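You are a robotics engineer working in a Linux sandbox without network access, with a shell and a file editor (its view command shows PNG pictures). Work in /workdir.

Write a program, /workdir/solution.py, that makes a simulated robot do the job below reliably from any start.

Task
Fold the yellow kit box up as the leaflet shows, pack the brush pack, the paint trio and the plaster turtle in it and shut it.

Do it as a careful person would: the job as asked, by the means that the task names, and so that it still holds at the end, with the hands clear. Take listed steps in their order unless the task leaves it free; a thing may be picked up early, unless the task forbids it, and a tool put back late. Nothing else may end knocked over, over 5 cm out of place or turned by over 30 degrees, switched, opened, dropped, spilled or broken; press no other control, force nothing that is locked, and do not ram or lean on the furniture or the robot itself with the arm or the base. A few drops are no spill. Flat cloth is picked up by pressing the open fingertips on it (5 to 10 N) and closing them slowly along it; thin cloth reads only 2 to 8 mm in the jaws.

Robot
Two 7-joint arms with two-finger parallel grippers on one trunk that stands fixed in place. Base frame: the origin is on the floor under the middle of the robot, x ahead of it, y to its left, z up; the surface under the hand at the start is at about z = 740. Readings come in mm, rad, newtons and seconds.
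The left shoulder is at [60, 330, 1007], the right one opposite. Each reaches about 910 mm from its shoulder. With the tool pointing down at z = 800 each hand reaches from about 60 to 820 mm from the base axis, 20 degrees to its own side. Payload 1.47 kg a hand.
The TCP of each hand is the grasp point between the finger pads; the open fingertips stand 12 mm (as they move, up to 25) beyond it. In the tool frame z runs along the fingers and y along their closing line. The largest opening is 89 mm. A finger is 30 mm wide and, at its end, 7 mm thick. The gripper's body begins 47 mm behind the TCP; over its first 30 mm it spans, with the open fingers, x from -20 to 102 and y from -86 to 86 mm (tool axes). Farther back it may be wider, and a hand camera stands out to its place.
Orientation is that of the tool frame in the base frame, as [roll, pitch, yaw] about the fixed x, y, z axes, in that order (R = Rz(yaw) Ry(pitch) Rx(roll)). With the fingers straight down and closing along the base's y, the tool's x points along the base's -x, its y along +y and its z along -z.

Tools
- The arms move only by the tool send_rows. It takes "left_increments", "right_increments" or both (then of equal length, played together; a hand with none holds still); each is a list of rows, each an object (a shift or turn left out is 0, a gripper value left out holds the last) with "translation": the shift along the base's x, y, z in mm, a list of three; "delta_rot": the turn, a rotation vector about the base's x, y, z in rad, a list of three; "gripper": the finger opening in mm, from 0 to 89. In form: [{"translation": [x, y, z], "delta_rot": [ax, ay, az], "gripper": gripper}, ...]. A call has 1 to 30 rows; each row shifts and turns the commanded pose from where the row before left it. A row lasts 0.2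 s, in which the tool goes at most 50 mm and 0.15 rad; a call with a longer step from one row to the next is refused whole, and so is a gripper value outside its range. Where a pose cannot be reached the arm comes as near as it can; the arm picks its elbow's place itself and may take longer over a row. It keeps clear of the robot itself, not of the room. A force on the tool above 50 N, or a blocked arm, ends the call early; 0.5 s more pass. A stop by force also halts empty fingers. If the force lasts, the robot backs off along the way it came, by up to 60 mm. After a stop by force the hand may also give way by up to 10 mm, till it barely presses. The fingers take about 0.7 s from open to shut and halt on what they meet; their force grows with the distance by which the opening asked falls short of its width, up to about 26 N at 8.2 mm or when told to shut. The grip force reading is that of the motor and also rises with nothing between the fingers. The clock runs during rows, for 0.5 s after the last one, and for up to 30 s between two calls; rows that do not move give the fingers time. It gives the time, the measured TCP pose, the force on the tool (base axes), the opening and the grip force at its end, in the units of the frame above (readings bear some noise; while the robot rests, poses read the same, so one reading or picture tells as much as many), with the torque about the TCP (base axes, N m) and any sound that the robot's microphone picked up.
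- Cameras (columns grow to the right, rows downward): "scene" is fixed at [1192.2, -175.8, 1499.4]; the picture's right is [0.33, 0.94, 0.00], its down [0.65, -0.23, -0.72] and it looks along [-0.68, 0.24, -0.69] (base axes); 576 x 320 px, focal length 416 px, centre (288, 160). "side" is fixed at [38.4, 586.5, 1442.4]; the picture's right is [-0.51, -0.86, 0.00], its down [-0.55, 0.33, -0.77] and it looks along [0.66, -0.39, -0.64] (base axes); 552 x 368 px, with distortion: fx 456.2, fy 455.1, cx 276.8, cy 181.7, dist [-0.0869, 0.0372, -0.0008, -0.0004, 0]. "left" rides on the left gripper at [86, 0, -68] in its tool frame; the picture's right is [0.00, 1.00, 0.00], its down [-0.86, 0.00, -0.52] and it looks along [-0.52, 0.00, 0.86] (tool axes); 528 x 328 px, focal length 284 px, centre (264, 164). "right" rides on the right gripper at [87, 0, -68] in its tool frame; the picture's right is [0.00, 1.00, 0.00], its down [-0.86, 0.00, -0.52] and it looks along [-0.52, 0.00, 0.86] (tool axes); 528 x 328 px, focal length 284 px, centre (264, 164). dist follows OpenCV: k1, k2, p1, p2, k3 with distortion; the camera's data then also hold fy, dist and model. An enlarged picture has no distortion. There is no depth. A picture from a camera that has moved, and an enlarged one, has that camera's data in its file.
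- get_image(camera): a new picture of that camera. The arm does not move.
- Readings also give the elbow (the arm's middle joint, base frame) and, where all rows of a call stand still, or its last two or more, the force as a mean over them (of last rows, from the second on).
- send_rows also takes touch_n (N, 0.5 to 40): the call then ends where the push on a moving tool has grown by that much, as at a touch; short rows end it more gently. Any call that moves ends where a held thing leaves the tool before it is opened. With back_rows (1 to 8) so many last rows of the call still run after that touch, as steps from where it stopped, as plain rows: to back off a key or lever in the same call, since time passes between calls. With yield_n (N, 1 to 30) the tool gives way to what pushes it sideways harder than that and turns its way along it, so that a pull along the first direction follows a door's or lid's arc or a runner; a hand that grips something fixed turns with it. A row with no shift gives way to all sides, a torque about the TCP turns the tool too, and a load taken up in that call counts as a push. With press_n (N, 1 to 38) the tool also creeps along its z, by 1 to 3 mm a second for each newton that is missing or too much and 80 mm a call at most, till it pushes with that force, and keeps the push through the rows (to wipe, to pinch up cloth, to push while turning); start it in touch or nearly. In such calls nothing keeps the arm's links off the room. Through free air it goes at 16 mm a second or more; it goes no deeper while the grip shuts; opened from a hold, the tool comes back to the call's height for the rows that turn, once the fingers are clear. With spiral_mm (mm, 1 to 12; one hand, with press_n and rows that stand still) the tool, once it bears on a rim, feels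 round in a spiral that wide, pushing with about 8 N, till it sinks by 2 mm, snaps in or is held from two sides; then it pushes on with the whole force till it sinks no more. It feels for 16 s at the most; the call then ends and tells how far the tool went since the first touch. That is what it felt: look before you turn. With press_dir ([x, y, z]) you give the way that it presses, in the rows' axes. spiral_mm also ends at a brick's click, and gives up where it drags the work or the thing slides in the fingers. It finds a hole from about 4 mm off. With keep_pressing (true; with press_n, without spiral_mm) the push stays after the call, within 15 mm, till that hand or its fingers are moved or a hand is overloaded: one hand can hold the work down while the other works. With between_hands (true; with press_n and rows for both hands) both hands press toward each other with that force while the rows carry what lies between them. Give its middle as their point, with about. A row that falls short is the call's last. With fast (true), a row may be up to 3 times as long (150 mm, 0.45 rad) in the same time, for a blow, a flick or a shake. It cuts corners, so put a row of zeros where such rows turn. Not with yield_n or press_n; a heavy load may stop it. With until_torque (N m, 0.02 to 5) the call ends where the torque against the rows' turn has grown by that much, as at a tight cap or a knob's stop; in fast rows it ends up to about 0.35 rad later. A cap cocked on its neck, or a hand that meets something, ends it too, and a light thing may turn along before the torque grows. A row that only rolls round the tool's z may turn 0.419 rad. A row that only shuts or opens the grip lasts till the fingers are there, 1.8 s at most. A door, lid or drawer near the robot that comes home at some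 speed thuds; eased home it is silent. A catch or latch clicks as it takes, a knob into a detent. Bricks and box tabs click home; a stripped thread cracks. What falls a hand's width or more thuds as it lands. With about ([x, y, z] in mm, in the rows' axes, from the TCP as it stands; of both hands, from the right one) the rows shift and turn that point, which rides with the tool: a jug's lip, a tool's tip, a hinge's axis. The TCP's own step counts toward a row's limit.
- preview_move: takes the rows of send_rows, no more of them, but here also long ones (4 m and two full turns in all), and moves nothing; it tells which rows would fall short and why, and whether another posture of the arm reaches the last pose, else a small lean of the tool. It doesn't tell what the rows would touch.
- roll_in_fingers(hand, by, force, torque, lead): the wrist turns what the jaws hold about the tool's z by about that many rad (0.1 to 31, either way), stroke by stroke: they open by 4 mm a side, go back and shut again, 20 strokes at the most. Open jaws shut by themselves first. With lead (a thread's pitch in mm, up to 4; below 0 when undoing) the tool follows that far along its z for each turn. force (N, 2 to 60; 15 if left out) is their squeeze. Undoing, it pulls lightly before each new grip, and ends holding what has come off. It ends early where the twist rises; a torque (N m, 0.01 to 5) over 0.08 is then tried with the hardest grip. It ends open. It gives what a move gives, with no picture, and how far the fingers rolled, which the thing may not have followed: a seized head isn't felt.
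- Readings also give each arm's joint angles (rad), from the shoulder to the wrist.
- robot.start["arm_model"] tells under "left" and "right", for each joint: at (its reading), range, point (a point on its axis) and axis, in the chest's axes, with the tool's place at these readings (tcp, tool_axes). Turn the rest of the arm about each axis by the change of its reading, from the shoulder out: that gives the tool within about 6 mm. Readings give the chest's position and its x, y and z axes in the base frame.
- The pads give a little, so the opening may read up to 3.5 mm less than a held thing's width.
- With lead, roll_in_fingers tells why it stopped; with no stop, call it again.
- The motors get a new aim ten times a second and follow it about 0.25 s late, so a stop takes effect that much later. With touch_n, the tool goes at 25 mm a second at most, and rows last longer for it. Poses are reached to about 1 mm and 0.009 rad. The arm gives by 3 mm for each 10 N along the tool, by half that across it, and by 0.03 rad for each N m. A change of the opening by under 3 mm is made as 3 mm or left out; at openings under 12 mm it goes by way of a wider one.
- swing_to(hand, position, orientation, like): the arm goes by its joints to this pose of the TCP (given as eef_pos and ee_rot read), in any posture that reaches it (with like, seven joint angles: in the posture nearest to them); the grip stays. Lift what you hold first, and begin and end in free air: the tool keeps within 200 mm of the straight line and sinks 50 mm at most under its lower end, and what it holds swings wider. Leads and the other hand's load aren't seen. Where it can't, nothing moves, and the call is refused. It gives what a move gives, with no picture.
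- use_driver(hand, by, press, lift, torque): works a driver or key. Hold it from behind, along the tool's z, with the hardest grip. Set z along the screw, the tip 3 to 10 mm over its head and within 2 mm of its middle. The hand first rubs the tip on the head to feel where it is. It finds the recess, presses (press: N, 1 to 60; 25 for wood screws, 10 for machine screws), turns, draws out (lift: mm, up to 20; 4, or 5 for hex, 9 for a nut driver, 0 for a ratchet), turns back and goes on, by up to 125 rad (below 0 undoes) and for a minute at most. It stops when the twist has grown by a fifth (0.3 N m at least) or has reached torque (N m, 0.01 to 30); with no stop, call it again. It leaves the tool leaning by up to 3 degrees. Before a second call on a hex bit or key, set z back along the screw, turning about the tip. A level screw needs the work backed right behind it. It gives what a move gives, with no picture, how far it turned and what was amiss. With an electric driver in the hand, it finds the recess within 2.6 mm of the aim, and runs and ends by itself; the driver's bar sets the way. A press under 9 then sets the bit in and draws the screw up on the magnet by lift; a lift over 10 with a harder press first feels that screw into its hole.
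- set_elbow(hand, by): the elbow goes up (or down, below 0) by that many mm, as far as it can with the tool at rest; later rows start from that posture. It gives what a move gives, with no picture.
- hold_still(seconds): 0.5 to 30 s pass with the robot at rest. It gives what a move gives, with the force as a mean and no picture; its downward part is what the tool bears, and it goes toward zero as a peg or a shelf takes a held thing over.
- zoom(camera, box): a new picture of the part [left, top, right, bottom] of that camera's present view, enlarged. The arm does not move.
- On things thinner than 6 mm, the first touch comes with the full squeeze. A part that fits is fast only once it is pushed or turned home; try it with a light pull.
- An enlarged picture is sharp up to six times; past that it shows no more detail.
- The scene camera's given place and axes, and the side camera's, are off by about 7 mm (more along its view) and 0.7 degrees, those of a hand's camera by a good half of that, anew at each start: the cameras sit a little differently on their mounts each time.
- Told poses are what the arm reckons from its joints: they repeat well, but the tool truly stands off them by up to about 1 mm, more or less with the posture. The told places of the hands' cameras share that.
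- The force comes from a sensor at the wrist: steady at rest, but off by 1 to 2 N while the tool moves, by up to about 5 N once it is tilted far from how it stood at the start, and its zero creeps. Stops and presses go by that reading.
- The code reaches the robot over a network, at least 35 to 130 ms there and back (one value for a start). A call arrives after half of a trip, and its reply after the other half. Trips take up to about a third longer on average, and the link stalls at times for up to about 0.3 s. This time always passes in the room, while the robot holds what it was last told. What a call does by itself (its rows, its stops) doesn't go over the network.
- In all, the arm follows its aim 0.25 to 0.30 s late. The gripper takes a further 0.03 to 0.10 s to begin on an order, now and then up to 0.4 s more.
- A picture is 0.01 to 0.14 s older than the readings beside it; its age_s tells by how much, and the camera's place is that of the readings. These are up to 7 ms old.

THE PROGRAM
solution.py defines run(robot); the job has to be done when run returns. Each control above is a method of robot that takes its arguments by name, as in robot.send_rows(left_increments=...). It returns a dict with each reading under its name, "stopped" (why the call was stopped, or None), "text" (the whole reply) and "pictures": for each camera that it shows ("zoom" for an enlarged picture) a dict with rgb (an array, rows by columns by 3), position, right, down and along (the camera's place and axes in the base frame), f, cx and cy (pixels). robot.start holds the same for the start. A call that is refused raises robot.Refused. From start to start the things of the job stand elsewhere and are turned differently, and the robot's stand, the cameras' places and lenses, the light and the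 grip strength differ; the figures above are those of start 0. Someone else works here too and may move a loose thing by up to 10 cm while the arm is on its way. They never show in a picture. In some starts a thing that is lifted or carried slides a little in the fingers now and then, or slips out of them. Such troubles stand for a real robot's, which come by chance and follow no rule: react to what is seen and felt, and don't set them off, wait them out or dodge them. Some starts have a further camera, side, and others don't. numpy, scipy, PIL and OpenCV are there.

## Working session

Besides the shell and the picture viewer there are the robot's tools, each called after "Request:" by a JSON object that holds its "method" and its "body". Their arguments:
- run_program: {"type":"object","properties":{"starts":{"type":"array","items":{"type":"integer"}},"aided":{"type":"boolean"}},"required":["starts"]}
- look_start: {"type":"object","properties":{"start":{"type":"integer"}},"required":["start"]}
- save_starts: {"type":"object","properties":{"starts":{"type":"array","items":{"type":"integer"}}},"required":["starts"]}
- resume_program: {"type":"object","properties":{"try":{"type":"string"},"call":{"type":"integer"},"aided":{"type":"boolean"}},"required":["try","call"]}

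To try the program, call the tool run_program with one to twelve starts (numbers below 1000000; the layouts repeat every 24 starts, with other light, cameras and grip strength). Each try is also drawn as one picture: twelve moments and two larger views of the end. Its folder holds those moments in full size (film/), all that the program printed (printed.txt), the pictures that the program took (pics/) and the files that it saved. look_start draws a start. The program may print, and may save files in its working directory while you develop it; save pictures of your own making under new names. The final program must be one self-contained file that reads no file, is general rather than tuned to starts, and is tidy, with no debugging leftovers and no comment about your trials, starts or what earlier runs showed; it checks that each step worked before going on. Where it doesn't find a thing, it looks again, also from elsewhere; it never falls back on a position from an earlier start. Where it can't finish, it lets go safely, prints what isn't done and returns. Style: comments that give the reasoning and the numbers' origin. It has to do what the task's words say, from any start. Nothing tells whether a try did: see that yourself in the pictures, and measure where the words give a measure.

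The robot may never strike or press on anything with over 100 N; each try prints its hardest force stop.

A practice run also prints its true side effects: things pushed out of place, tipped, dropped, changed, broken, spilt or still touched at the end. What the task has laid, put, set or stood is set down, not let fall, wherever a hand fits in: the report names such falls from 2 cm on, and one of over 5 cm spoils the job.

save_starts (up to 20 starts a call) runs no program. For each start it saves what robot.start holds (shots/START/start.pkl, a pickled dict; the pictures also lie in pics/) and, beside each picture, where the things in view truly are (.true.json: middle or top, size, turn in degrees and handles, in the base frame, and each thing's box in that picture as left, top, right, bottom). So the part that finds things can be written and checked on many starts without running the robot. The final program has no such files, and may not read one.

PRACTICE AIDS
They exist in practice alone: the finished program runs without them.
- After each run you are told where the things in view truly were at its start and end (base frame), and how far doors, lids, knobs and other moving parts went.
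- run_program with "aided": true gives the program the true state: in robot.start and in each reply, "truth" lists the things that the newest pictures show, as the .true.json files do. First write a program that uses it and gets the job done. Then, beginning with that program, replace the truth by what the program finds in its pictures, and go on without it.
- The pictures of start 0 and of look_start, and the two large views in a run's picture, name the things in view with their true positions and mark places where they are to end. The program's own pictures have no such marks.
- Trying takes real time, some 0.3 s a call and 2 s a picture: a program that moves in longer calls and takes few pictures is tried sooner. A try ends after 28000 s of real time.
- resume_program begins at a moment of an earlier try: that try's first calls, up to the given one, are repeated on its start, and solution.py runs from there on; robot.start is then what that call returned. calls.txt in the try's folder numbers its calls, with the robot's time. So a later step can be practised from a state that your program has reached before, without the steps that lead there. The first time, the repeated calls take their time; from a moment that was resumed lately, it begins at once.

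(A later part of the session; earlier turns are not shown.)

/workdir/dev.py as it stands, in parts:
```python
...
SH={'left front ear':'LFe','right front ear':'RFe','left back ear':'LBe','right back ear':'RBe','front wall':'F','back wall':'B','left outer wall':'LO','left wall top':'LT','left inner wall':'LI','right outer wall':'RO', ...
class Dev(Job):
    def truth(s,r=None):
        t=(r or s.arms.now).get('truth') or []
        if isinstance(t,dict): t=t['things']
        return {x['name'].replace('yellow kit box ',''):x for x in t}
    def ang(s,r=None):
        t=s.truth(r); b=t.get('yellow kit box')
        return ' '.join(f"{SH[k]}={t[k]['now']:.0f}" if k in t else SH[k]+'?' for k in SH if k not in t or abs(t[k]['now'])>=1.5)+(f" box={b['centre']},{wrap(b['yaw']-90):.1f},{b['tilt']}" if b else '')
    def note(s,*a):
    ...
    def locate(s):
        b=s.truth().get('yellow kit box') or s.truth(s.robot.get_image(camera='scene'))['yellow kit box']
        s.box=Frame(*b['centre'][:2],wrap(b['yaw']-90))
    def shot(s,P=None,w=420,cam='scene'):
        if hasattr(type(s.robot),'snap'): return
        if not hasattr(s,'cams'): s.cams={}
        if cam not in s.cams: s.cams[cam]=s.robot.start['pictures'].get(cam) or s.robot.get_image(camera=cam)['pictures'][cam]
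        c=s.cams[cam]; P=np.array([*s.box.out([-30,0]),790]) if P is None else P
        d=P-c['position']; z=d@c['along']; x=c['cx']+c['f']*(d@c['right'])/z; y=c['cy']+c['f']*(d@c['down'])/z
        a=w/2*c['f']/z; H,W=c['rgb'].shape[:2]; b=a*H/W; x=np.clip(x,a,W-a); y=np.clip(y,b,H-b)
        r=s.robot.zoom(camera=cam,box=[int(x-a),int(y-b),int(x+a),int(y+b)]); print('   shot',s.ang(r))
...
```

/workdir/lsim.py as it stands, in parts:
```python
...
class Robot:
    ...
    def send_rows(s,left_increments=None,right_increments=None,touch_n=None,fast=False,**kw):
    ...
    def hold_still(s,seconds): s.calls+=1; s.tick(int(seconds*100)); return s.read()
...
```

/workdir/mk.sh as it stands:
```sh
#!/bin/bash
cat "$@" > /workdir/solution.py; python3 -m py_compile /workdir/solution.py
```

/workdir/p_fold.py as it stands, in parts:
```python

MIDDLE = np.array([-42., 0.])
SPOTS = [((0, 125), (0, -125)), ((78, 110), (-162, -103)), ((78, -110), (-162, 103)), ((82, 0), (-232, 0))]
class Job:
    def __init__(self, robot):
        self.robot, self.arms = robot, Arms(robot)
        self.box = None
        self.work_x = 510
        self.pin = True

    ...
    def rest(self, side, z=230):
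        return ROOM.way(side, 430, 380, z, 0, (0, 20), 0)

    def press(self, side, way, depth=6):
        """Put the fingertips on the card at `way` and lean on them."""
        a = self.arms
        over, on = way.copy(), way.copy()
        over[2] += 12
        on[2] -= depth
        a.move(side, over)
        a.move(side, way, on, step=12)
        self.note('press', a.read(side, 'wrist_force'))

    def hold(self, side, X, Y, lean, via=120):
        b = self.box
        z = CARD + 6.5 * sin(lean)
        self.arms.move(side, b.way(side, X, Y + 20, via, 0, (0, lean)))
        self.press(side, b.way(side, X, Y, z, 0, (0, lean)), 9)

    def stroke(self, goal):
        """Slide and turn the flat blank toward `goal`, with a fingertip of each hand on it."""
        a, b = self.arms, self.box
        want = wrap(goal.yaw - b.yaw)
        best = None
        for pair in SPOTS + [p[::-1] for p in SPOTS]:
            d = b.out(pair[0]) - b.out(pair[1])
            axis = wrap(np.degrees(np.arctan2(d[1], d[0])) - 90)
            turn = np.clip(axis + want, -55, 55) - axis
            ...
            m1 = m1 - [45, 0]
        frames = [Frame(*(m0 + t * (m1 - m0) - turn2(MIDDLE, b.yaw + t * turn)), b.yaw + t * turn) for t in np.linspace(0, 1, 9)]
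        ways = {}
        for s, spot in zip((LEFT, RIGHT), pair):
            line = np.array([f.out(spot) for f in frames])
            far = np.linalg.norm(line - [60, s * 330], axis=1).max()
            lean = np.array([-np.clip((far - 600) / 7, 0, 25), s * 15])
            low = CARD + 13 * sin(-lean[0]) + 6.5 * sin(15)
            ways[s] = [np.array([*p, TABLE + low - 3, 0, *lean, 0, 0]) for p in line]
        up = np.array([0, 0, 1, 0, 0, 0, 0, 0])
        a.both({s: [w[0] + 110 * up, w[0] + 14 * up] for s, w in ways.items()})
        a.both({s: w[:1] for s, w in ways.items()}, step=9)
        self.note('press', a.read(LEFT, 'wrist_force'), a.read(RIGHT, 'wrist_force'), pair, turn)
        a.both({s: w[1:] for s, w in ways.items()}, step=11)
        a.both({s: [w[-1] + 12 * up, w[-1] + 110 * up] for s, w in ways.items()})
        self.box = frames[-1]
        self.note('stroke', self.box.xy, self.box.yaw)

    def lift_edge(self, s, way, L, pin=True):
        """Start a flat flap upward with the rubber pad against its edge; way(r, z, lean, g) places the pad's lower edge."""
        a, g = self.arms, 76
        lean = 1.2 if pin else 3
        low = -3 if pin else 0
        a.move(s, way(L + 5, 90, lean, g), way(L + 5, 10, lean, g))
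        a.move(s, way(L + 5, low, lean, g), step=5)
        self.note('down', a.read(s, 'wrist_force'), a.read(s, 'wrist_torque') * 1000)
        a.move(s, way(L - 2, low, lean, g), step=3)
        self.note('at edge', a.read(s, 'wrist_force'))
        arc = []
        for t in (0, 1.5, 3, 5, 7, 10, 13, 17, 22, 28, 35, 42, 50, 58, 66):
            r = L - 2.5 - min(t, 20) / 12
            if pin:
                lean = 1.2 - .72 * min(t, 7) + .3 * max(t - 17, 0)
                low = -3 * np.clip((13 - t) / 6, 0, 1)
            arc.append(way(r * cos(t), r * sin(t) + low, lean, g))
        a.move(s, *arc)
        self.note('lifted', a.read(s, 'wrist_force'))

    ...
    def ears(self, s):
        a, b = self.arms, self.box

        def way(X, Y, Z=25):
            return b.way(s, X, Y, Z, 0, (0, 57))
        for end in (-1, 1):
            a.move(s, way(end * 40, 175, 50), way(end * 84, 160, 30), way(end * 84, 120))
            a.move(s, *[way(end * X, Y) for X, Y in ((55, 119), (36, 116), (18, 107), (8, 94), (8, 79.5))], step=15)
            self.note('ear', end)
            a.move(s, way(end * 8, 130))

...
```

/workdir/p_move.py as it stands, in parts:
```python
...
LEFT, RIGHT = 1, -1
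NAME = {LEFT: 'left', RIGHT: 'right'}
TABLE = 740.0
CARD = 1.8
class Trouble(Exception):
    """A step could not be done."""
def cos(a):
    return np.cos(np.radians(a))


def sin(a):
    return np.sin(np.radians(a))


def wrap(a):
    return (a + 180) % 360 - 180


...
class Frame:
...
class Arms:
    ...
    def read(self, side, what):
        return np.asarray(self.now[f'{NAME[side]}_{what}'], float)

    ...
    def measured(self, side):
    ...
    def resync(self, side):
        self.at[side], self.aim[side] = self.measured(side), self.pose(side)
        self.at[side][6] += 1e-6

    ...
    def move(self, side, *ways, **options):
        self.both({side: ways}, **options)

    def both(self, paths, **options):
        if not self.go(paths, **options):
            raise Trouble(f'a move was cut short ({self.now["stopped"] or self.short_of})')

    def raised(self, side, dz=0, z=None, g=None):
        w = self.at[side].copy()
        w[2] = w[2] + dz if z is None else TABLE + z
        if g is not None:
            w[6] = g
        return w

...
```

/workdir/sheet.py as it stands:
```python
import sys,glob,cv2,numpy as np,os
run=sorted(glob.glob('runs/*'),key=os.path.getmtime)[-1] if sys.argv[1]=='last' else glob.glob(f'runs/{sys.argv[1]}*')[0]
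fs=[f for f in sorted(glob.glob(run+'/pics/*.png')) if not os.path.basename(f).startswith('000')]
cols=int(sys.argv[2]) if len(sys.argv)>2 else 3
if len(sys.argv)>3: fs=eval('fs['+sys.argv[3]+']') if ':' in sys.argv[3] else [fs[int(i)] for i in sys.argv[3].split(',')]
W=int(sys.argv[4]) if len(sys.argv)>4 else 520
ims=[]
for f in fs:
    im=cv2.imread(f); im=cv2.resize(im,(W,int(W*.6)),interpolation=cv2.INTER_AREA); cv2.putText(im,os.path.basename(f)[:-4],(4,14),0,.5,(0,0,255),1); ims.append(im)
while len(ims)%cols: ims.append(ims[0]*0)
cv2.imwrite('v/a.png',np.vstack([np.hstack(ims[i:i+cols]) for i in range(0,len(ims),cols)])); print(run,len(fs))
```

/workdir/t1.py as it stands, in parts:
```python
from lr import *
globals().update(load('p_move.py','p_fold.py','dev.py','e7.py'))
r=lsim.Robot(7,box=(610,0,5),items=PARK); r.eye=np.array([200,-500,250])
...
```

```bash
cd /workdir
python3 - <<'E'
s=open('p_fold.py').read()
i=s.index("    def press(self"); k=s.index("    def stroke(self")
s=s[:i]+'''    def hold(self, s, X=0, Y=130, lean=48, via=60):
        """Pin the blank to the table with the shut fingers, till `unhold`."""
        a, b = self.arms, self.box
        way = b.way(s, X, Y, CARD + 6.5 * sin(lean), 0, (0, lean))
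        a.move(s, b.way(s, X, Y + 30, via, 0, (0, lean)), way + 9 * UP)
        # The arm gives way outward as it presses; aiming back toward the shoulder keeps the push upright.
        out = way[:2] - SHOULDER[s]
        push = np.r_[-.36 * out / np.linalg.norm(out), -1]
        a.move(s, way, way + np.r_[3 * push, np.zeros(5)], step=9)
        a.now = self.robot.send_rows(**{NAME[s] + '_increments': [{}] * 4}, press_n=16, keep_pressing=True,
                                     press_dir=(push / np.linalg.norm(push)).tolist())
        self.note('hold', a.read(s, 'wrist_force'), a.measured(s)[:3] - way[:3])

    def unhold(self, s):
        a = self.arms
        a.now = self.robot.send_rows(**{NAME[s] + '_increments': [{'translation': [0, 0, 12]}] * 2})
        a.resync(s)

'''+s[k:]
i=s.index("    def lift_edge(self")
s=s[:i]+'''    def lift_edge(self, s, way, L, top=66):
        """Start a flat flap upward with the rubber pad against its edge; way(r, z, tilt) places the pad's lower edge."""
        a = self.arms
        low = 14.7 * sin(TILT) + .7
        a.move(s, way(L + 6, 90, TILT), way(L + 6, low + 9, TILT))
        a.resync(s)
        a.move(s, way(L + 6, low - 2, TILT), step=8)
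        low = a.measured(s)[2] - TABLE - .8
        self.note('down', low, a.read(s, 'wrist_force'))
        a.move(s, way(L + 2, low, TILT), way(L - 4.5, low, TILT), step=3.5)
        self.note('at edge', a.read(s, 'wrist_force'))
        arc = [way(L - 4.5 - z / 8, low + z, TILT) for z in (1.5, 3, 5, 8, 11, 14)]
        arc += [way(L * cos(t), L * sin(t) - 14, TILT * np.clip((60 - t) / 24, 0, 1)) for t in np.arange(42, top + 1, 6)]
        a.move(s, *arc)
        self.note('lifted', a.read(s, 'wrist_force'))

    def back_wall(self):
        a, b, s = self.arms, self.box, RIGHT
        self.hold(LEFT, -140, 60, 40, 100)
        self.lift_edge(s, lambda r, z, tilt: b.way(s, -209.6 - r, 30, z, 90, (-4, tilt), 60, -1), 50.8)

        def carry(wall, g=0, slack=0, tuck=78, at=25):
            # Angles above the table, seen from the robot's side; the fingertips are 25 mm from the tuck's crease.
            X = -52 - (157.6 - slack) * cos(wall) - at * cos(tuck) - sin(tuck)
            Z = 1 + (157.6 - slack) * sin(wall) + at * sin(tuck) - cos(tuck)
            return b.way(s, X, 30, Z, 90, (tuck - 90, 0), g, -1)
        a.move(s, carry(0, 60, at=30), *[carry(0, g) for g in (45, 30, 15, 0, 0, 0)])
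        self.note('pinched', a.read(s, 'wrist_force'), a.read(s, 'grip_width'))
        self.unhold(LEFT)
        a.move(LEFT, b.way(LEFT, -130, 170, 50, 0, (0, 45)))
        self.box = b = Frame(self.work_x, 0, 0)
        a.both({s: [carry(8)], LEFT: [b.way(LEFT, 0, 170, 50, 0, (0, 45))]}, step=25)
        self.hold(LEFT, via=30)
        self.note('pulled', a.read(s, 'wrist_force'))
        a.move(s, *[carry(t, 0, .3, max(78, t - 25)) for t in range(14, 117, 6)])
        self.note('back over', a.read(s, 'wrist_force'))
        a.move(s, *[carry(t, 0, .3, t) for t in (108, 100, 90)])
        self.note('back return', a.read(s, 'wrist_force'))
        if self.test:
            a.move(s, *[carry(90, 0, .3, t) for t in (80, 70, 60)])
            self.note('tuck negative', a.read(s, 'wrist_force'), a.read(s, 'wrist_torque') * 1000)
            a.move(s, *[carry(90, 0, .3, t) for t in (70, 80, 90)])
        a.move(s, carry(90, 50, 0, 90) * [1, 1, 1, 1, 1, 1, 1, 0])
        a.move(s, a.raised(s, 45), b.way(s, 80, 120, 220, 90))

    def front_wall(self):
        a, b, s = self.arms, self.box, RIGHT

        def way(r, z, tilt=0):
            return b.way(s, 52 + r, 35, z, 90, (4, tilt), 50, 1)
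        self.lift_edge(s, way, 55.7)
        a.move(s, *[way(r * cos(t) + sin(t), 1 + r * sin(t) - cos(t)) for t, r in ((76, 42), (86, 44), (96, 44), (106, 44), (114, 44))])
        self.note('front over', a.read(s, 'wrist_force'))
        a.move(s, way(15, 42), way(20, 110))

    def ears(self, s):
        a, b = self.arms, self.box

        def way(X, Y, Z=25):
            return b.way(s, X, Y, Z, 0, (0, 57))
        for end in (-1, 1):
            a.move(s, way(end * 40, 175, 50), way(end * 84, 160, 30), way(end * 84, 120))
            for X, Y in ((55, 119), (36, 116), (18, 107), (8, 94), (8, 79.5)):
                a.move(s, way(end * X, Y), step=15)
                self.note('  ', X, Y)
            self.note('ear', end)
            a.move(s, way(end * 8, 130))
        self.note('ears')

    def side_wall(self, s):
        a, b = self.arms, self.box

        def way(Y, Z, lean=4, g=50, tilt=0):
            return b.way(s, 0, Y, Z, 0, (tilt, lean), g, -1)
        self.lift_edge(s, lambda r, z, tilt: way(150.5 + r, z, tilt=tilt), 55)
        a.move(s, way(150.5 + 36 * cos(75), 36, 15))
        self.note('inner up')

        def carry(t, g=0):
            d = 75 + t / 6
            return way(90.8 + 57.5 * cos(t) + 32 * cos(d) + 3 * cos(t) ** 2, 1 + 57.5 * sin(t) + 34 * sin(d), 90 - d, g)
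        a.move(s, *[carry(0, g) for g in (38, 26, 14, 0, 0, 0)])
        self.note('pinched', a.read(s, 'wrist_force'))
        a.move(s, *[carry(t) for t in range(9, 91, 9)])
        self.note('outer up', a.read(s, 'wrist_force'))
'''
s=s.replace("MIDDLE = ","UP = np.eye(8)[2]\nSHOULDER = {s: np.array([60., s * 330]) for s in NAME}\nTILT = 18\nMIDDLE = ",1).replace("self.pin = True","self.test = True")
s=s.replace("TABLE + low - 3,","TABLE + low - 4.5,")
open('p_fold.py','w').write(s)
E
cat > e7.py <<'E'
def main(j,a):
    n0=j.note
    def note(*x):
        n0(*x)
        if x[0] in('back over','back done','front done','ear','lifted','inner up','outer up','rolled'): j.shot()
    j.note=note
    j.locate()
    a.move(RIGHT,j.rest(RIGHT))
    j.back_wall(); j.note('back done')
    j.locate()
    j.front_wall(); j.note('front done'); j.locate()
    j.ears(RIGHT); j.locate()
    j.hold(RIGHT); j.unhold(LEFT); j.locate()
    j.ears(LEFT); j.locate()
    j.side_wall(LEFT)
E
./mk.sh p_move.py p_fold.py dev.py e7.py
```

```text
(no output)
```

Request:
{"method": "resume_program", "body": {"try": "017_start17", "call": 15, "aided": true}}

```text
start 17: the program ran to its end; ended at 130 s after 79 calls; force stops 0; side effects: kit box left side is still touched; picture: runs/021_start17/film.png
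truly, at the start (base frame, mm): yellow kit box middle [646.0, -32.0, 741.0], turned 113.0 degrees; brush pack middle [734.0, -356.0, 748.0], turned -97.0 degrees; yellow kit box inside top [643.0, -33.0, 742.0], turned 113.0 degrees; paint trio middle [621.0, -321.0, 749.0], turned 135.0 degrees; plaster turtle middle [585.0, 272.0, 749.0], turned 16.0 degrees; yellow kit box right inner wall middle [577.0, 133.0, 741.0], turned to 0.0 degrees (shut 90.0, open 0.0); yellow kit box left lid wing middle [539.0, -189.0, 741.0], turned to 0.0 degrees (shut 90.0, open 0.0); yellow kit box tuck flap middle [430.0, -123.0, 741.0], turned to -0.0 degrees (shut 90.0, open 0.0); yellow kit box right back ear middle [531.0, 40.0, 741.0], turned to 0.0 degrees (shut 90.0, open 0.0); yellow kit box right lid wing middle [459.0, 1.0, 741.0], turned to 0.0 degrees (shut 90.0, open 0.0); yellow kit box right wall top middle [588.0, 106.0, 741.0], turned to 0.0 degrees (shut 90.0, open 0.0); yellow kit box lid middle [500.0, -94.0, 741.0], turned to -0.0 degrees (shut 90.0, open 0.0); yellow kit box right outer wall middle [600.0, 78.0, 741.0], turned to -0.0 degrees (shut 90.0, open 0.0); yellow kit box left back ear middle [618.0, -164.0, 741.0], turned to 0.0 degrees (shut 90.0, open 0.0); yellow kit box back wall middle [573.0, -63.0, 741.0], turned to -0.0 degrees (shut 90.0, open 0.0); yellow kit box right front ear middle [675.0, 101.0, 741.0], turned to -0.0 degrees (shut 90.0, open 0.0)
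truly, at the end (base frame, mm): yellow kit box middle [620.0, -1.0, 741.0], turned 91.0 degrees; brush pack middle [734.0, -356.0, 748.0], turned -97.0 degrees; yellow kit box inside top [616.0, -1.0, 742.0], turned 91.0 degrees; paint trio middle [621.0, -321.0, 749.0], turned 135.0 degrees; plaster turtle middle [585.0, 272.0, 749.0], turned 16.0 degrees; yellow kit box left wall top middle [622.0, -151.0, 741.0], turned to 1.4 degrees (shut 90.0, open 0.0); yellow kit box left outer wall middle [622.0, -120.0, 741.0], turned to -0.1 degrees (shut 90.0, open 0.0); yellow kit box left inner wall middle [623.0, -180.0, 742.0], turned to -0.0 degrees (shut 90.0, open 0.0); yellow kit box left back ear middle [543.0, -113.0, 741.0], turned to 0.0 degrees (shut 90.0, open 0.0); yellow kit box left front ear middle [700.0, -111.0, 741.0], turned to 0.0 degrees (shut 90.0, open 0.0); yellow kit box right outer wall middle [618.0, 118.0, 741.0], turned to 0.1 degrees (shut 90.0, open 0.0); yellow kit box right wall top middle [618.0, 148.0, 741.0], turned to -0.9 degrees (shut 90.0, open 0.0); yellow kit box right back ear middle [540.0, 109.0, 741.0], turned to 0.0 degrees (shut 90.0, open 0.0); yellow kit box right inner wall middle [617.0, 178.0, 744.0], turned to 7.5 degrees (shut 90.0, open 0.0); yellow kit box right front ear middle [697.0, 111.0, 741.0], turned to 0.0 degrees (shut 90.0, open 0.0); yellow kit box left lid wing middle [461.0, -107.0, 741.0], turned to 0.1 degrees (shut 90.0, open 0.0)
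truly, parts that move: yellow kit box right inner wall turns from 90 (shut) to 0 (open) degrees: 0 at the start, 0 to 7.5 on the way, 7.5 at the end; yellow kit box left lid wing turns from 90 (shut) to 0 (open) degrees: 0 at the start, 0 to 0.1 on the way, 0.1 at the end; yellow kit box tuck flap turns from 90 (shut) to 0 (open) degrees: -0 at the start, -0 to 0.1 on the way, 0.1 at the end; yellow kit box right back ear turns from 90 (shut) to 0 (open) degrees: 0 at the start, 0 to 0.2 on the way, 0 at the end; yellow kit box right lid wing turns from 90 (shut) to 0 (open) degrees: 0 at the start, 0 to 0.5 on the way, 0.5 at the end; yellow kit box right wall top turns from 90 (shut) to 0 (open) degrees: 0 at the start, -0.9 to 0.5 on the way, -0.9 at the end; yellow kit box lid turns from 90 (shut) to 0 (open) degrees: -0 at the start, -0 to 0.1 on the way, 0 at the end; yellow kit box right outer wall turns from 90 (shut) to 0 (open) degrees: -0 at the start, -0 to 0.1 on the way, 0.1 at the end
5    8 94 | RFe? F? Lid? LW? Tk? box=[618.0, 0.0, 741.0],1.0,0
86    8 79.5 | RFe? F? Lid? LW? Tk? box=[618.0, 0.0, 741.0],1.0,0
86 ear -1 | RFe? F? Lid? LW? Tk? box=[618.0, 0.0, 741.0],1.0,0
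   shot RFe? F? Lid? LW? Tk? box=[618.0, 0.0, 741.0],1.0,0
90    55 119 | RFe? B? Lid? LW? Tk? box=[618.0, 0.0, 741.0],1.0,0
91    36 116 | RFe? B? Lid? LW? Tk? box=[618.0, 0.0, 741.0],1.0,0
92    18 107 | RFe? B? Lid? LW? Tk? box=[618.0, 0.0, 741.0],1.0,0
93    8 94 | RFe? B? Lid? LW? Tk? box=[618.0, 0.0, 741.0],1.0,0
94    8 79.5 | RFe? B? Lid? LW? Tk? box=[618.0, 0.0, 741.0],1.0,0
94 ear 1 | RFe? B? Lid? LW? Tk? box=[618.0, 0.0, 741.0],1.0,0
   shot RFe? B? Lid? LW? Tk? box=[618.0, 0.0, 741.0],1.0,0
95 ears | RFe? F? Lid? LW? Tk? box=[618.0, 0.0, 741.0],1.0,0
99 hold [-3.4 -1.4 17.9] [-0.2  0.2 -0.1] | RFe? F? Lid? LW? Tk? box=[618.0, 0.0, 741.0],1.0,0
102    55 119 | F? B? Lid? LW? Tk? box=[618.0, 0.0, 741.0],1.0,0
103    36 116 | F? B? Lid? LW? Tk? box=[618.0, 0.0, 741.0],1.0,0
104    18 107 | F? Lid? LW? RW? Tk? box=[618.0, 0.0, 741.0],1.0,0
105    8 94 | F? Lid? LW? RW? Tk? box=[618.0, 0.0, 741.0],1.0,0
106    8 79.5 | F? Lid? LW? RW? Tk? box=[618.0, 0.0, 741.0],1.0,0
106 ear -1 | F? Lid? LW? RW? Tk? box=[618.0, 0.0, 741.0],1.0,0
   shot F? Lid? LW? RW? Tk? box=[618.0, 0.0, 741.0],1.0,0
112    55 119 | B? Lid? LW? RW? Tk? box=[618.0, 0.0, 741.0],1.0,0
112    36 116 | B? Lid? LW? RW? Tk? box=[618.0, 0.0, 741.0],1.0,0
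114    18 107 | B? Lid? LW? RW? Tk? box=[618.0, 0.0, 741.0],1.0,0
114    8 94 | B? Lid? LW? RW? Tk? box=[618.0, 0.0, 741.0],1.0,0
116    8 79.5 | B? Lid? LW? RW? Tk? box=[618.0, 0.0, 741.0],1.0,0
116 ear 1 | B? Lid? LW? RW? Tk? box=[618.0, 0.0, 741.0],1.0,0
   shot B? Lid? LW? RW? Tk? box=[618.0, 0.0, 741.0],1.0,0
116 ears | F? B? Lid? RW? Tk? box=[618.0, 0.0, 741.0],1.0,0
120 down 4.960405226015905 [-0.7 -0.4  3. ] | F? B? Lid? RW? Tk? box=[618.0, 0.0, 741.0],1.0,0
122 at edge [-0.1  3.9  0.4] | F? B? Lid? RW? Tk? box=[618.0, 0.0, 741.0],1.0,0
124 lifted [ 0.1 -0.8  0. ] | F? B? RI=8 Lid? RW? Tk? box=[620.0, -1.0, 741.0],1.0,0
   shot F? B? RI=8 Lid? RW? Tk? box=[620.0, -1.0, 741.0],1.0,0
125 inner up | F? B? RI=8 Lid? RW? Tk? box=[620.0, -1.0, 741.0],1.0,0
   shot F? B? RI=8 Lid? RW? Tk? box=[620.0, -1.0, 741.0],1.0,0
127 pinched [ 0.2 -0.3  0.2] | F? B? RI=8 Lid? RW? Tk? box=[620.0, -1.0, 741.0],1.0,0
130 outer up [0.1 0.1 0.3] | F? B? RI=8 Lid? RW? Tk? box=[620.0, -1.0, 741.0],1.0,0
   shot F? B? RI=8 Lid? RW? Tk? box=[620.0, -1.0, 741.0],1.0,0
```

```bash
cd /workdir && head -22 runs/021_start17/printed.txt | cut -c1-200; python3 sheet.py last 4 0:4 480
```

```text
35 hold [-3.3  0.4 17.8] [-1.5 -0.5 -1.3] | LFe? F? LO? LT? LI? box=[621.0, -2.0, 741.0],2.0,0
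39 down 4.291319370133306 [-1.2 -0.3  5.3] | LFe? F? LO? LT? LI? box=[621.0, -2.0, 741.0],2.0,0
40 at edge [-6.  -0.9  4.5] | LFe? F? LO? LT? LI? box=[622.0, -1.0, 741.0],2.0,0
43 lifted [ 0.2 -0.5 -0.1] | LFe? F? LO? LT? LI? box=[623.0, 1.0, 741.0],3.0,0
   shot LFe? F? LO? LT? LI? box=[623.0, 1.0, 741.0],3.0,0
46 pinched [ 0.  -0.6 -0.1] 0.0 | LFe? F? LO? LT? LI? box=[624.0, 1.0, 741.0],3.0,0
53 hold [-2.  -0.7 18.8] [-0.2 -0.  -1.5] | LFe? LBe? LO? LT? LI? box=[623.0, 1.0, 741.0],3.0,0
53 pulled [-0.1 -0.6  0.1] | LFe? LBe? LO? LT? LI? box=[623.0, 1.0, 741.0],3.0,0
57 back over [ 0.   0.  -0.1] | LFe? F? LO? LT? LI? box=[623.0, 1.0, 741.0],3.0,0
   shot LFe? F? LO? LT? LI? box=[623.0, 1.0, 741.0],3.0,0
60 back return [ 0.4 -0.4 -0.2] | LFe? F? LO? LT? LI? box=[623.0, 1.0, 741.0],3.0,0
62 tuck negative [-0.8 -0.7 -0.5] [  70. -100.   80.] | LFe? LBe? LO? LT? LI? box=[623.0, 1.0, 741.0],3.0,0
66 back done | LFe? LBe? LT? LI? LW? box=[623.0, 1.0, 741.0],3.0,0
   shot LFe? LBe? LT? LI? LW? box=[623.0, 1.0, 741.0],3.0,0
70 down 4.515578551347812 [ 0.1 -0.2  4. ] | LBe? LI? Lid? LW? Tk? box=[623.0, 1.0, 741.0],3.0,0
71 at edge [ 1.8 -0.1  2.8] | LBe? LI? Lid? LW? Tk? box=[620.0, 1.0, 741.0],2.0,0
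74 lifted [-0.4  0.  -0.3] | LBe? LI? Lid? LW? Tk? box=[618.0, 0.0, 741.0],1.0,0
   shot LBe? LI? Lid? LW? Tk? box=[618.0, 0.0, 741.0],1.0,0
76 front over [ 0.4 -0.3 -0.2] | RFe? LI? Lid? LW? Tk? box=[618.0, 0.0, 741.0],1.0,0
77 front done | RFe? LBe? LI? LW? Tk? box=[618.0, 0.0, 741.0],1.0,0
   shot RFe? LBe? LI? LW? Tk? box=[618.0, 0.0, 741.0],1.0,0
82    55 119 | RFe? F? B? Lid? Tk? box=[618.0, 0.0, 741.0],1.0,0
runs/021_start17 4
```

View /workdir/v/a.png

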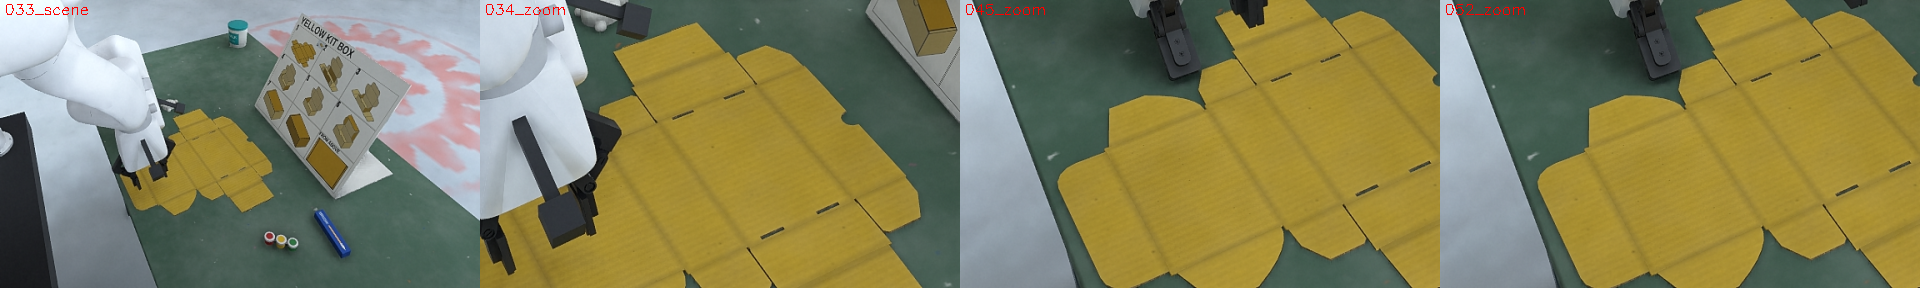

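```bash
cd /workdir && python3 - <<'E'
s=open('p_fold.py').read()
i=s.index("        low = 14.7 * sin(TILT)"); k=s.index("    def back_wall")
s=s[:i]+'''
        def corner(r, z, tilt=TILT):
            return way(r, z + 14.7 * sin(tilt), tilt)
        a.move(s, corner(L + 6, 90), corner(L + 6, 10))
        a.resync(s)
        a.move(s, corner(L + 6, -1.5), step=8)
        low = a.measured(s)[2] - corner(0, 0)[2] - .8
        self.note('down', low, a.read(s, 'wrist_force'))
        a.move(s, corner(L + 2, low), corner(L - 4.5, low), step=3.5)
        self.note('at edge', a.read(s, 'wrist_force'))
        arc = []
        for t in (1.5, 3, 5, 8, 12, 17, 23, 30, 37, 44, 51, 58, 66):
            r = L - 4.5 - max(t - 44, 0) / 4
            arc.append(corner(r * cos(t), r * sin(t) + low, TILT * np.clip((66 - t) / 22, 0, 1)))
        for part in (arc[:6], arc[6:9], arc[9:]):
            a.move(s, *part)
            self.note('lifting', a.read(s, 'wrist_force'))
        self.note('lifted', a.read(s, 'wrist_force'))

'''+s[k:]
s=s.replace("self.hold(LEFT, -140, 60, 40, 100)","self.hold(LEFT, -135, 35, 40, 100)").replace("b.way(s, -209.6 - r, 30, z,","b.way(s, -209.6 - r, 10, z,").replace("return b.way(s, X, 30, Z, 90, (tuck","return b.way(s, X, 10, Z, 90, (tuck")
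s=s.replace("""            for X, Y in ((55, 119), (36, 116), (18, 107), (8, 94), (8, 79.5)):
                a.move(s, way(end * X, Y), step=15)
                self.note('  ', X, Y)
""","""            a.move(s, *[way(end * X, Y) for X, Y in ((55, 119), (36, 116), (18, 107), (8, 94), (8, 79.5))], step=15)
""")
open('p_fold.py','w').write(s)
s=open('e7.py').read()
s=s.replace("    j.note=note","        if x[0]=='lifted' and max(j.truth().get(k,{}).get('now',0) for k in ['tuck flap','front wall'])<30: raise Trouble('flat')\n    j.note=note")
open('e7.py','w').write(s)
s=open('dev.py').read()
s=s.replace("""' '.join(f"{SH[k]}={t[k]['now']:.0f}" if k in t else SH[k]+'?' for k in SH if k not in t or abs(t[k]['now'])>=1.5)""","""' '.join(f"{SH[k]}={t[k]['now']:.0f}" for k in SH if k in t and abs(t[k]['now'])>=1.5)""")
s=s.replace("""box={b['centre']},{wrap(b['yaw']-90):.1f},{b['tilt']}""","""box={b['centre'][0]:.0f},{b['centre'][1]:.0f},{b['centre'][2]-741:.0f},{wrap(b['yaw']-90):.0f},{b['tilt']}""")
open('dev.py','w').write(s)
E
./mk.sh p_move.py p_fold.py dev.py e7.py
```

```text
(no output)
```

Request:
{"method": "resume_program", "body": {"try": "017_start17", "call": 15, "aided": true}}

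```text
start 17: the program ran to its end; ended at 46 s after 12 calls; force stops 0; side effects: kit box lid is still touched; picture: runs/022_start17/film.png
truly, at the start (base frame, mm): yellow kit box middle [646.0, -32.0, 741.0], turned 113.0 degrees; brush pack middle [734.0, -356.0, 748.0], turned -97.0 degrees; yellow kit box inside top [643.0, -33.0, 742.0], turned 113.0 degrees; paint trio middle [621.0, -321.0, 749.0], turned 135.0 degrees; plaster turtle middle [585.0, 272.0, 749.0], turned 16.0 degrees; yellow kit box right inner wall middle [577.0, 133.0, 741.0], turned to 0.0 degrees (shut 90.0, open 0.0); yellow kit box left lid wing middle [539.0, -189.0, 741.0], turned to 0.0 degrees (shut 90.0, open 0.0); yellow kit box tuck flap middle [430.0, -123.0, 741.0], turned to -0.0 degrees (shut 90.0, open 0.0); yellow kit box right back ear middle [531.0, 40.0, 741.0], turned to 0.0 degrees (shut 90.0, open 0.0); yellow kit box right lid wing middle [459.0, 1.0, 741.0], turned to 0.0 degrees (shut 90.0, open 0.0); yellow kit box right wall top middle [588.0, 106.0, 741.0], turned to 0.0 degrees (shut 90.0, open 0.0); yellow kit box lid middle [500.0, -94.0, 741.0], turned to -0.0 degrees (shut 90.0, open 0.0); yellow kit box right outer wall middle [600.0, 78.0, 741.0], turned to -0.0 degrees (shut 90.0, open 0.0); yellow kit box left back ear middle [618.0, -164.0, 741.0], turned to 0.0 degrees (shut 90.0, open 0.0); yellow kit box back wall middle [573.0, -63.0, 741.0], turned to -0.0 degrees (shut 90.0, open 0.0); yellow kit box right front ear middle [675.0, 101.0, 741.0], turned to -0.0 degrees (shut 90.0, open 0.0)
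truly, at the end (base frame, mm): yellow kit box middle [626.0, 3.0, 741.0], turned 93.0 degrees; brush pack middle [734.0, -356.0, 748.0], turned -97.0 degrees; yellow kit box inside top [622.0, 3.0, 742.0], turned 93.0 degrees; paint trio middle [621.0, -321.0, 749.0], turned 135.0 degrees; plaster turtle middle [585.0, 272.0, 749.0], turned 16.0 degrees; yellow kit box lid middle [467.0, -6.0, 741.0], turned to 0.1 degrees (shut 90.0, open 0.0); yellow kit box tuck flap middle [393.0, -10.0, 750.0], turned to 20.1 degrees (shut 90.0, open 0.0); yellow kit box right lid wing middle [460.0, 97.0, 741.0], turned to 0.4 degrees (shut 90.0, open 0.0); yellow kit box back wall middle [546.0, -2.0, 741.0], turned to -0.1 degrees (shut 90.0, open 0.0); yellow kit box right back ear middle [541.0, 109.0, 741.0], turned to 0.2 degrees (shut 90.0, open 0.0); yellow kit box left lid wing middle [472.0, -109.0, 741.0], turned to 0.1 degrees (shut 90.0, open 0.0); yellow kit box right outer wall middle [619.0, 122.0, 741.0], turned to 0.0 degrees (shut 90.0, open 0.0); yellow kit box left back ear middle [554.0, -112.0, 741.0], turned to 0.1 degrees (shut 90.0, open 0.0); yellow kit box right wall top middle [617.0, 152.0, 741.0], turned to 0.5 degrees (shut 90.0, open 0.0); yellow kit box right inner wall middle [616.0, 182.0, 741.0], turned to -0.0 degrees (shut 90.0, open 0.0); yellow kit box left outer wall middle [632.0, -116.0, 741.0], turned to -0.0 degrees (shut 90.0, open 0.0)
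truly, parts that move: yellow kit box right inner wall turns from 90 (shut) to 0 (open) degrees: 0 at the start, 0 to 0 on the way, -0 at the end; yellow kit box left lid wing turns from 90 (shut) to 0 (open) degrees: 0 at the start, 0 to 0.1 on the way, 0.1 at the end; yellow kit box tuck flap turns from 90 (shut) to 0 (open) degrees: -0 at the start, -0 to 30.7 on the way, 20.1 at the end; yellow kit box right back ear turns from 90 (shut) to 0 (open) degrees: 0 at the start, 0 to 0.2 on the way, 0.2 at the end; yellow kit box right lid wing turns from 90 (shut) to 0 (open) degrees: 0 at the start, 0 to 0.4 on the way, 0.4 at the end; yellow kit box right wall top turns from 90 (shut) to 0 (open) degrees: 0 at the start, 0 to 0.5 on the way, 0.5 at the end; yellow kit box lid turns from 90 (shut) to 0 (open) degrees: -0 at the start, -0 to 0.1 on the way, 0.1 at the end; yellow kit box right outer wall turns from 90 (shut) to 0 (open) degrees: -0 at the start, -0 to -0 on the way, 0 at the end
35 hold [-1.7  1.1 18.4] [-0.6 -0.4 -1.2] |  box=622,-2,0,2,0
40 down -0.13227113595467022 [-0.6 -1.3  4.5] |  box=622,-2,0,2,0
41 at edge [-5.3 -0.3  4.2] |  box=622,-2,0,2,0
43 lifting [-4.5 -0.8 -1.3] | Tk=12 box=622,-1,0,2,0
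44 lifting [-5.2 -1.7  0.6] | Tk=31 box=623,-1,0,2,0
46 lifting [ 0.  -0.3  0.1] | Tk=20 box=626,3,0,3,0
46 lifted [ 0.  -0.3  0.1] | Tk=20 box=626,3,0,3,0
   shot Tk=20 box=626,3,0,3,0
ERR ['main:371', 'back_wall:266', 'lift_edge:261', 'note:367'] Trouble('flat')
```

```bash
cd /workdir && python3 - <<'E'
s=open('p_fold.py').read()
i=s.index("    def lift_edge"); k=s.index("    def back_wall")
s=s[:i]+'''    def lift_edge(self, s, way, L, depth):
        """Stand a flat flap of length L up to 78 degrees, with a pad behind it `depth` mm below its edge.

        way(r, z, lean, tilt) places the middle of the pad's lower edge, r from the crease and z over the table.
        """
        a = self.arms

        def corner(r, z):
            return way(r, z + 14.7 * sin(TILT), 4, TILT)
        origin = corner(0, 0)[:3]
        outward = corner(1, 0)[:3] - origin
        a.move(s, corner(L + 6, 90), corner(L + 6, 10))
        a.resync(s)
        a.move(s, corner(L + 6, -1.5), step=8)
        low = a.measured(s)[2] - origin[2] - .8
        self.note('down', low, a.read(s, 'wrist_force'))
        a.move(s, corner(L + 2, low), corner(L - 4.5, low), step=3.5)
        off = np.clip((a.measured(s)[:3] - origin) @ outward - L, -2, 2)
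        self.note('at edge', off, a.read(s, 'wrist_force'))
        arc = [(t, L - 4.5 + t / 40) for t in (3, 8, 16, 26, 37, 48, 58)]
        a.move(s, *[corner(off + r * cos(t), r * sin(t) + low) for t, r in arc])
        self.note('lifting', a.read(s, 'wrist_force'))
        a.move(s, corner(L * cos(50) + 8, L * sin(58) + 4), way(L + 8, 30, 12, 0), way(L + 6, 4.5, 12, 0))
        self.note('let go')
        arc = []
        for t in (12, 20, 30, 40, 50, 60, 70, 78):
            h = 7 + (depth - 7) * np.clip((t - 30) / 48, 0, 1)
            arc.append(way(off + L * cos(t) - h * sin(12) - 1.5 * cos(t) + sin(t), 1 + L * sin(t) - h * cos(12), 12, 0))
        a.move(s, *arc)
        self.note('lifted', a.read(s, 'wrist_force'))

'''+s[k:]
s=s.replace("lambda r, z, tilt: b.way(s, -209.6 - r, 10, z, 90, (-4, tilt), 60, -1), 50.8)","lambda r, z, lean, tilt: b.way(s, -209.6 - r, 10, z, 90, (-lean, tilt), 60, -1), 50.8, 25)")
s=s.replace("a.move(s, carry(0, 60, at=30), *[carry","a.move(s, *[carry")
s=s.replace("""        def way(r, z, tilt=0):
            return b.way(s, 52 + r, 35, z, 90, (4, tilt), 50, 1)
        self.lift_edge(s, way, 55.7)""","""        def way(r, z, lean=4, tilt=0):
            return b.way(s, 52 + r, 35, z, 90, (lean, tilt), 50, 1)
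        self.lift_edge(s, way, 55.7, 12)""").replace("((76, 42), (86, 44),","((86, 44),")
s=s.replace("""        self.lift_edge(s, lambda r, z, tilt: way(150.5 + r, z, tilt=tilt), 55)
        a.move(s, way(150.5 + 36 * cos(75), 36, 15))
        self.note('inner up')
""","""        self.lift_edge(s, lambda r, z, lean, tilt: way(151.7 + r, z, lean, tilt=tilt), 53.6, 20)
""").replace("""            d = 75 + t / 6
            return way(90.8 + 57.5 * cos(t) + 32 * cos(d) + 3 * cos(t) ** 2, 1 + 57.5 * sin(t) + 34 * sin(d), 90 - d, g)""","""            d = 78 + t * 12 / 90
            mid = (t + d) / 2
            return way(90.8 + 56 * cos(t) + 4.9 * cos(mid) + 33.6 * cos(d) + 1, 1 + 56 * sin(t) + 4.9 * sin(mid) + 32 * sin(d), 90 - d, g)""")
open('p_fold.py','w').write(s)
E
./mk.sh p_move.py p_fold.py dev.py e7.py
```

```text
(no output)
```

Request:
{"method": "resume_program", "body": {"try": "017_start17", "call": 15, "aided": true}}

```text
start 17: the program ran to its end; ended at 79 s after 34 calls; force stops 0; side effects: kit box right side is still touched; picture: runs/023_start17/film.png
truly, at the start (base frame, mm): yellow kit box middle [646.0, -32.0, 741.0], turned 113.0 degrees; brush pack middle [734.0, -356.0, 748.0], turned -97.0 degrees; yellow kit box inside top [643.0, -33.0, 742.0], turned 113.0 degrees; paint trio middle [621.0, -321.0, 749.0], turned 135.0 degrees; plaster turtle middle [585.0, 272.0, 749.0], turned 16.0 degrees; yellow kit box right inner wall middle [577.0, 133.0, 741.0], turned to 0.0 degrees (shut 90.0, open 0.0); yellow kit box left lid wing middle [539.0, -189.0, 741.0], turned to 0.0 degrees (shut 90.0, open 0.0); yellow kit box tuck flap middle [430.0, -123.0, 741.0], turned to -0.0 degrees (shut 90.0, open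 0.0); yellow kit box right back ear middle [531.0, 40.0, 741.0], turned to 0.0 degrees (shut 90.0, open 0.0); yellow kit box right lid wing middle [459.0, 1.0, 741.0], turned to 0.0 degrees (shut 90.0, open 0.0); yellow kit box right wall top middle [588.0, 106.0, 741.0], turned to 0.0 degrees (shut 90.0, open 0.0); yellow kit box lid middle [500.0, -94.0, 741.0], turned to -0.0 degrees (shut 90.0, open 0.0); yellow kit box right outer wall middle [600.0, 78.0, 741.0], turned to -0.0 degrees (shut 90.0, open 0.0); yellow kit box left back ear middle [618.0, -164.0, 741.0], turned to 0.0 degrees (shut 90.0, open 0.0); yellow kit box back wall middle [573.0, -63.0, 741.0], turned to -0.0 degrees (shut 90.0, open 0.0); yellow kit box right front ear middle [675.0, 101.0, 741.0], turned to -0.0 degrees (shut 90.0, open 0.0)
truly, at the end (base frame, mm): yellow kit box middle [503.0, 2.0, 741.0], turned 87.0 degrees; brush pack middle [734.0, -356.0, 748.0], turned -97.0 degrees; yellow kit box inside top [499.0, 2.0, 742.0], turned 87.0 degrees; paint trio middle [621.0, -321.0, 749.0], turned 135.0 degrees; plaster turtle middle [585.0, 272.0, 749.0], turned 16.0 degrees; yellow kit box right wall top middle [510.0, 151.0, 741.0], turned to 2.0 degrees (shut 90.0, open 0.0); yellow kit box right outer wall middle [508.0, 121.0, 741.0], turned to -0.1 degrees (shut 90.0, open 0.0); yellow kit box right inner wall middle [511.0, 181.0, 742.0], turned to 0.3 degrees (shut 90.0, open 0.0); yellow kit box right back ear middle [438.0, 116.0, 760.0], turned to 0.1 degrees (shut 90.0, open 0.0); yellow kit box front wall middle [582.0, -2.0, 741.0], turned to 0.0 degrees (shut 90.0, open 0.0); yellow kit box right front ear middle [586.0, 109.0, 741.0], turned to 1.0 degrees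 (shut 90.0, open 0.0); yellow kit box left front ear middle [576.0, -112.0, 741.0], turned to 0.3 degrees (shut 90.0, open 0.0); yellow kit box left outer wall middle [497.0, -117.0, 741.0], turned to 0.1 degrees (shut 90.0, open 0.0); yellow kit box back wall middle [431.0, 6.0, 761.0], turned to 45.7 degrees (shut 90.0, open 0.0); yellow kit box left wall top middle [496.0, -147.0, 741.0], turned to 0.1 degrees (shut 90.0, open 0.0); yellow kit box right lid wing middle [381.0, 111.0, 819.0], turned to 0.4 degrees (shut 90.0, open 0.0)
truly, parts that move: yellow kit box right inner wall turns from 90 (shut) to 0 (open) degrees: 0 at the start, 0 to 0.3 on the way, 0.3 at the end; yellow kit box left lid wing turns from 90 (shut) to 0 (open) degrees: 0 at the start, 0 to 0.2 on the way, 0.2 at the end; yellow kit box tuck flap turns from 90 (shut) to 0 (open) degrees: -0 at the start, -30.5 to 77.8 on the way, 3.5 at the end; yellow kit box right back ear turns from 90 (shut) to 0 (open) degrees: 0 at the start, 0 to 0.2 on the way, 0.1 at the end; yellow kit box right lid wing turns from 90 (shut) to 0 (open) degrees: 0 at the start, 0 to 0.4 on the way, 0.4 at the end; yellow kit box right wall top turns from 90 (shut) to 0 (open) degrees: 0 at the start, 0 to 2.1 on the way, 2 at the end; yellow kit box lid turns from 90 (shut) to 0 (open) degrees: -0 at the start, -0 to 6.8 on the way, 0.6 at the end; yellow kit box right outer wall turns from 90 (shut) to 0 (open) degrees: -0 at the start, -1.2 to -0 on the way, -0.1 at the end
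35 hold [-2.3 -0.8 17.8] [-0.7 -0.7 -1.1] |  box=622,-2,0,2,0
40 down -0.017977587439577336 [-0.2  0.8  2.8] |  box=622,-2,0,2,0
41 at edge -1.7312817787152426 [-5.8 -1.   2.9] |  box=622,-2,0,2,0
43 lifting [-6.  -3.1  4.1] | Tk=54 box=624,0,0,2,0
45 let go | Tk=23 box=624,0,0,2,0
47 lifted [-2.3 -0.4  0.9] | Tk=77 box=624,0,0,2,0
   shot Tk=77 box=624,0,0,2,0
49 pinched [3.9 0.4 0.2] 2.0 | Tk=77 box=624,0,0,2,0
56 hold [-2.2  0.2 18.5] [-0.4 -0.4 -0.1] | B=5 RT=2 Lid=5 Tk=68 box=510,2,0,0,0
56 pulled [ 1.5  1.1 -0.2] | B=5 RT=2 Lid=5 Tk=68 box=510,2,0,0,0
60 back over [-0.7  1.   0.3] | B=111 RT=2 Lid=7 Tk=-27 box=510,2,0,0,0
   shot B=111 RT=2 Lid=7 Tk=-27 box=510,2,0,0,0
62 back return [-0.1  1.2  0.3] | B=86 RT=2 Lid=5 box=510,2,0,0,0
64 tuck negative [-0.6 -0.3  1. ] [ 40.  10. 320.] | B=88 RT=2 Lid=3 Tk=-30 box=510,2,0,0,0
69 back done | B=48 RT=2 Tk=4 box=510,2,0,0,0
   shot B=48 RT=2 Tk=4 box=510,2,0,0,0
72 down 0.2028080773984129 [-0.6 -0.7  2.6] | B=48 RT=2 box=511,2,0,0,0
73 at edge -1.7955159966682714 [ 3.6 -1.4  0.3] | B=48 RT=2 box=509,2,0,0,0
76 lifting [ 0.  -0.3 -0.2] | B=46 RT=2 box=503,2,0,-3,0
77 let go | B=46 RT=2 box=503,2,0,-3,0
79 lifted [ 0.2 -0.3 -0.5] | B=46 RT=2 box=503,2,0,-3,0
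   shot B=46 RT=2 box=503,2,0,-3,0
ERR ['main:381', 'front_wall:306', 'lift_edge:270', 'note:375'] Trouble('flat')
```

```bash
cd /workdir && grep -n "" runs/023_start17/calls.txt | sed -n 14,52p | cut -d: -f2 | tr '\n' ';'
cat > e10.py <<'E'
def main(j,a):
    j.locate(); b=j.box; s=RIGHT
    j.unhold(LEFT); a.move(LEFT,a.raised(LEFT,30))
    j.hold(LEFT,-25,35,45,70); j.locate(); b=j.box
    def way(r, z, lean=4, tilt=0,g=50):
        return b.way(s, 52 + r, 12, z, 90, (lean, tilt), g, 1)
    j.lift_edge(s, way, 55.7, 12)
    def at(t,r=44,g=0):
        d=max(0,cos(t-90)*(t<90))
        return b.way(s,52+r*cos(t)+sin(t)+6.5*(t>90),35,1+r*sin(t)-cos(t),90,(0,10),g,0) if t>90 else b.way(s,52+r*cos(t)+7.5,35,r*sin(t),90,(0,10),0,0)
    a.move(s,way(50,30),way(55,80),at(40,100),at(20,62)); j.note('rest')
    for th,wait in ((90,0),(90,8),(110,0),(130,0),(130,0),(130,10),(150,0),(165,0),(175,0)):
        cur=j.truth()['front wall']['now']
        a.move(s,*[at(t,50 if t<80 else 44) for t in np.linspace(max(cur-15,25),th,6)]); f=a.read(s,'wrist_force'); top=j.truth()['front wall']['now']
        if wait: a.now=j.robot.hold_still(seconds=wait)
        f2=a.read(s,'wrist_force')
        a.move(s,*[at(t,50 if t<80 else 44) for t in np.linspace(th,max(th-85,25),6)]); r1=j.truth()['front wall']['now']
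        a.now=j.robot.hold_still(seconds=3)
        print(th,wait,'top',top,f,f2,'rest',r1,j.truth().get('front wall',{}).get('now'),j.ang())
    j.shot()
E
./mk.sh p_move.py p_fold.py dev.py e10.py
```

```text
14 26.4 s send_rows;15 27.9 s send_rows;16 30.9 s send_rows;17 32.9 s send_rows;18 33.9 s send_rows;19 35.3 s send_rows;20 38.6 s send_rows;21 39.6 s send_rows;22 41.0 s send_rows;23 43.0 s send_rows;24 44.8 s send_rows;25 46.9 s send_rows;26 47.0 s get_image;27 47.1 s zoom;28 48.9 s send_rows;29 49.9 s send_rows;30 51.3 s send_rows;31 52.9 s send_rows;32 53.9 s send_rows;33 54.8 s send_rows;34 56.2 s send_rows;35 60.4 s send_rows;36 60.5 s zoom;37 62.3 s send_rows;38 64.1 s send_rows;39 65.8 s send_rows;40 67.2 s send_rows;41 68.9 s send_rows;42 69.0 s zoom;43 70.9 s send_rows;44 71.9 s send_rows;45 73.3 s send_rows;46 75.5 s send_rows;47 77.2 s send_rows;48 79.4 s send_rows;49 79.4 s zoom;
```

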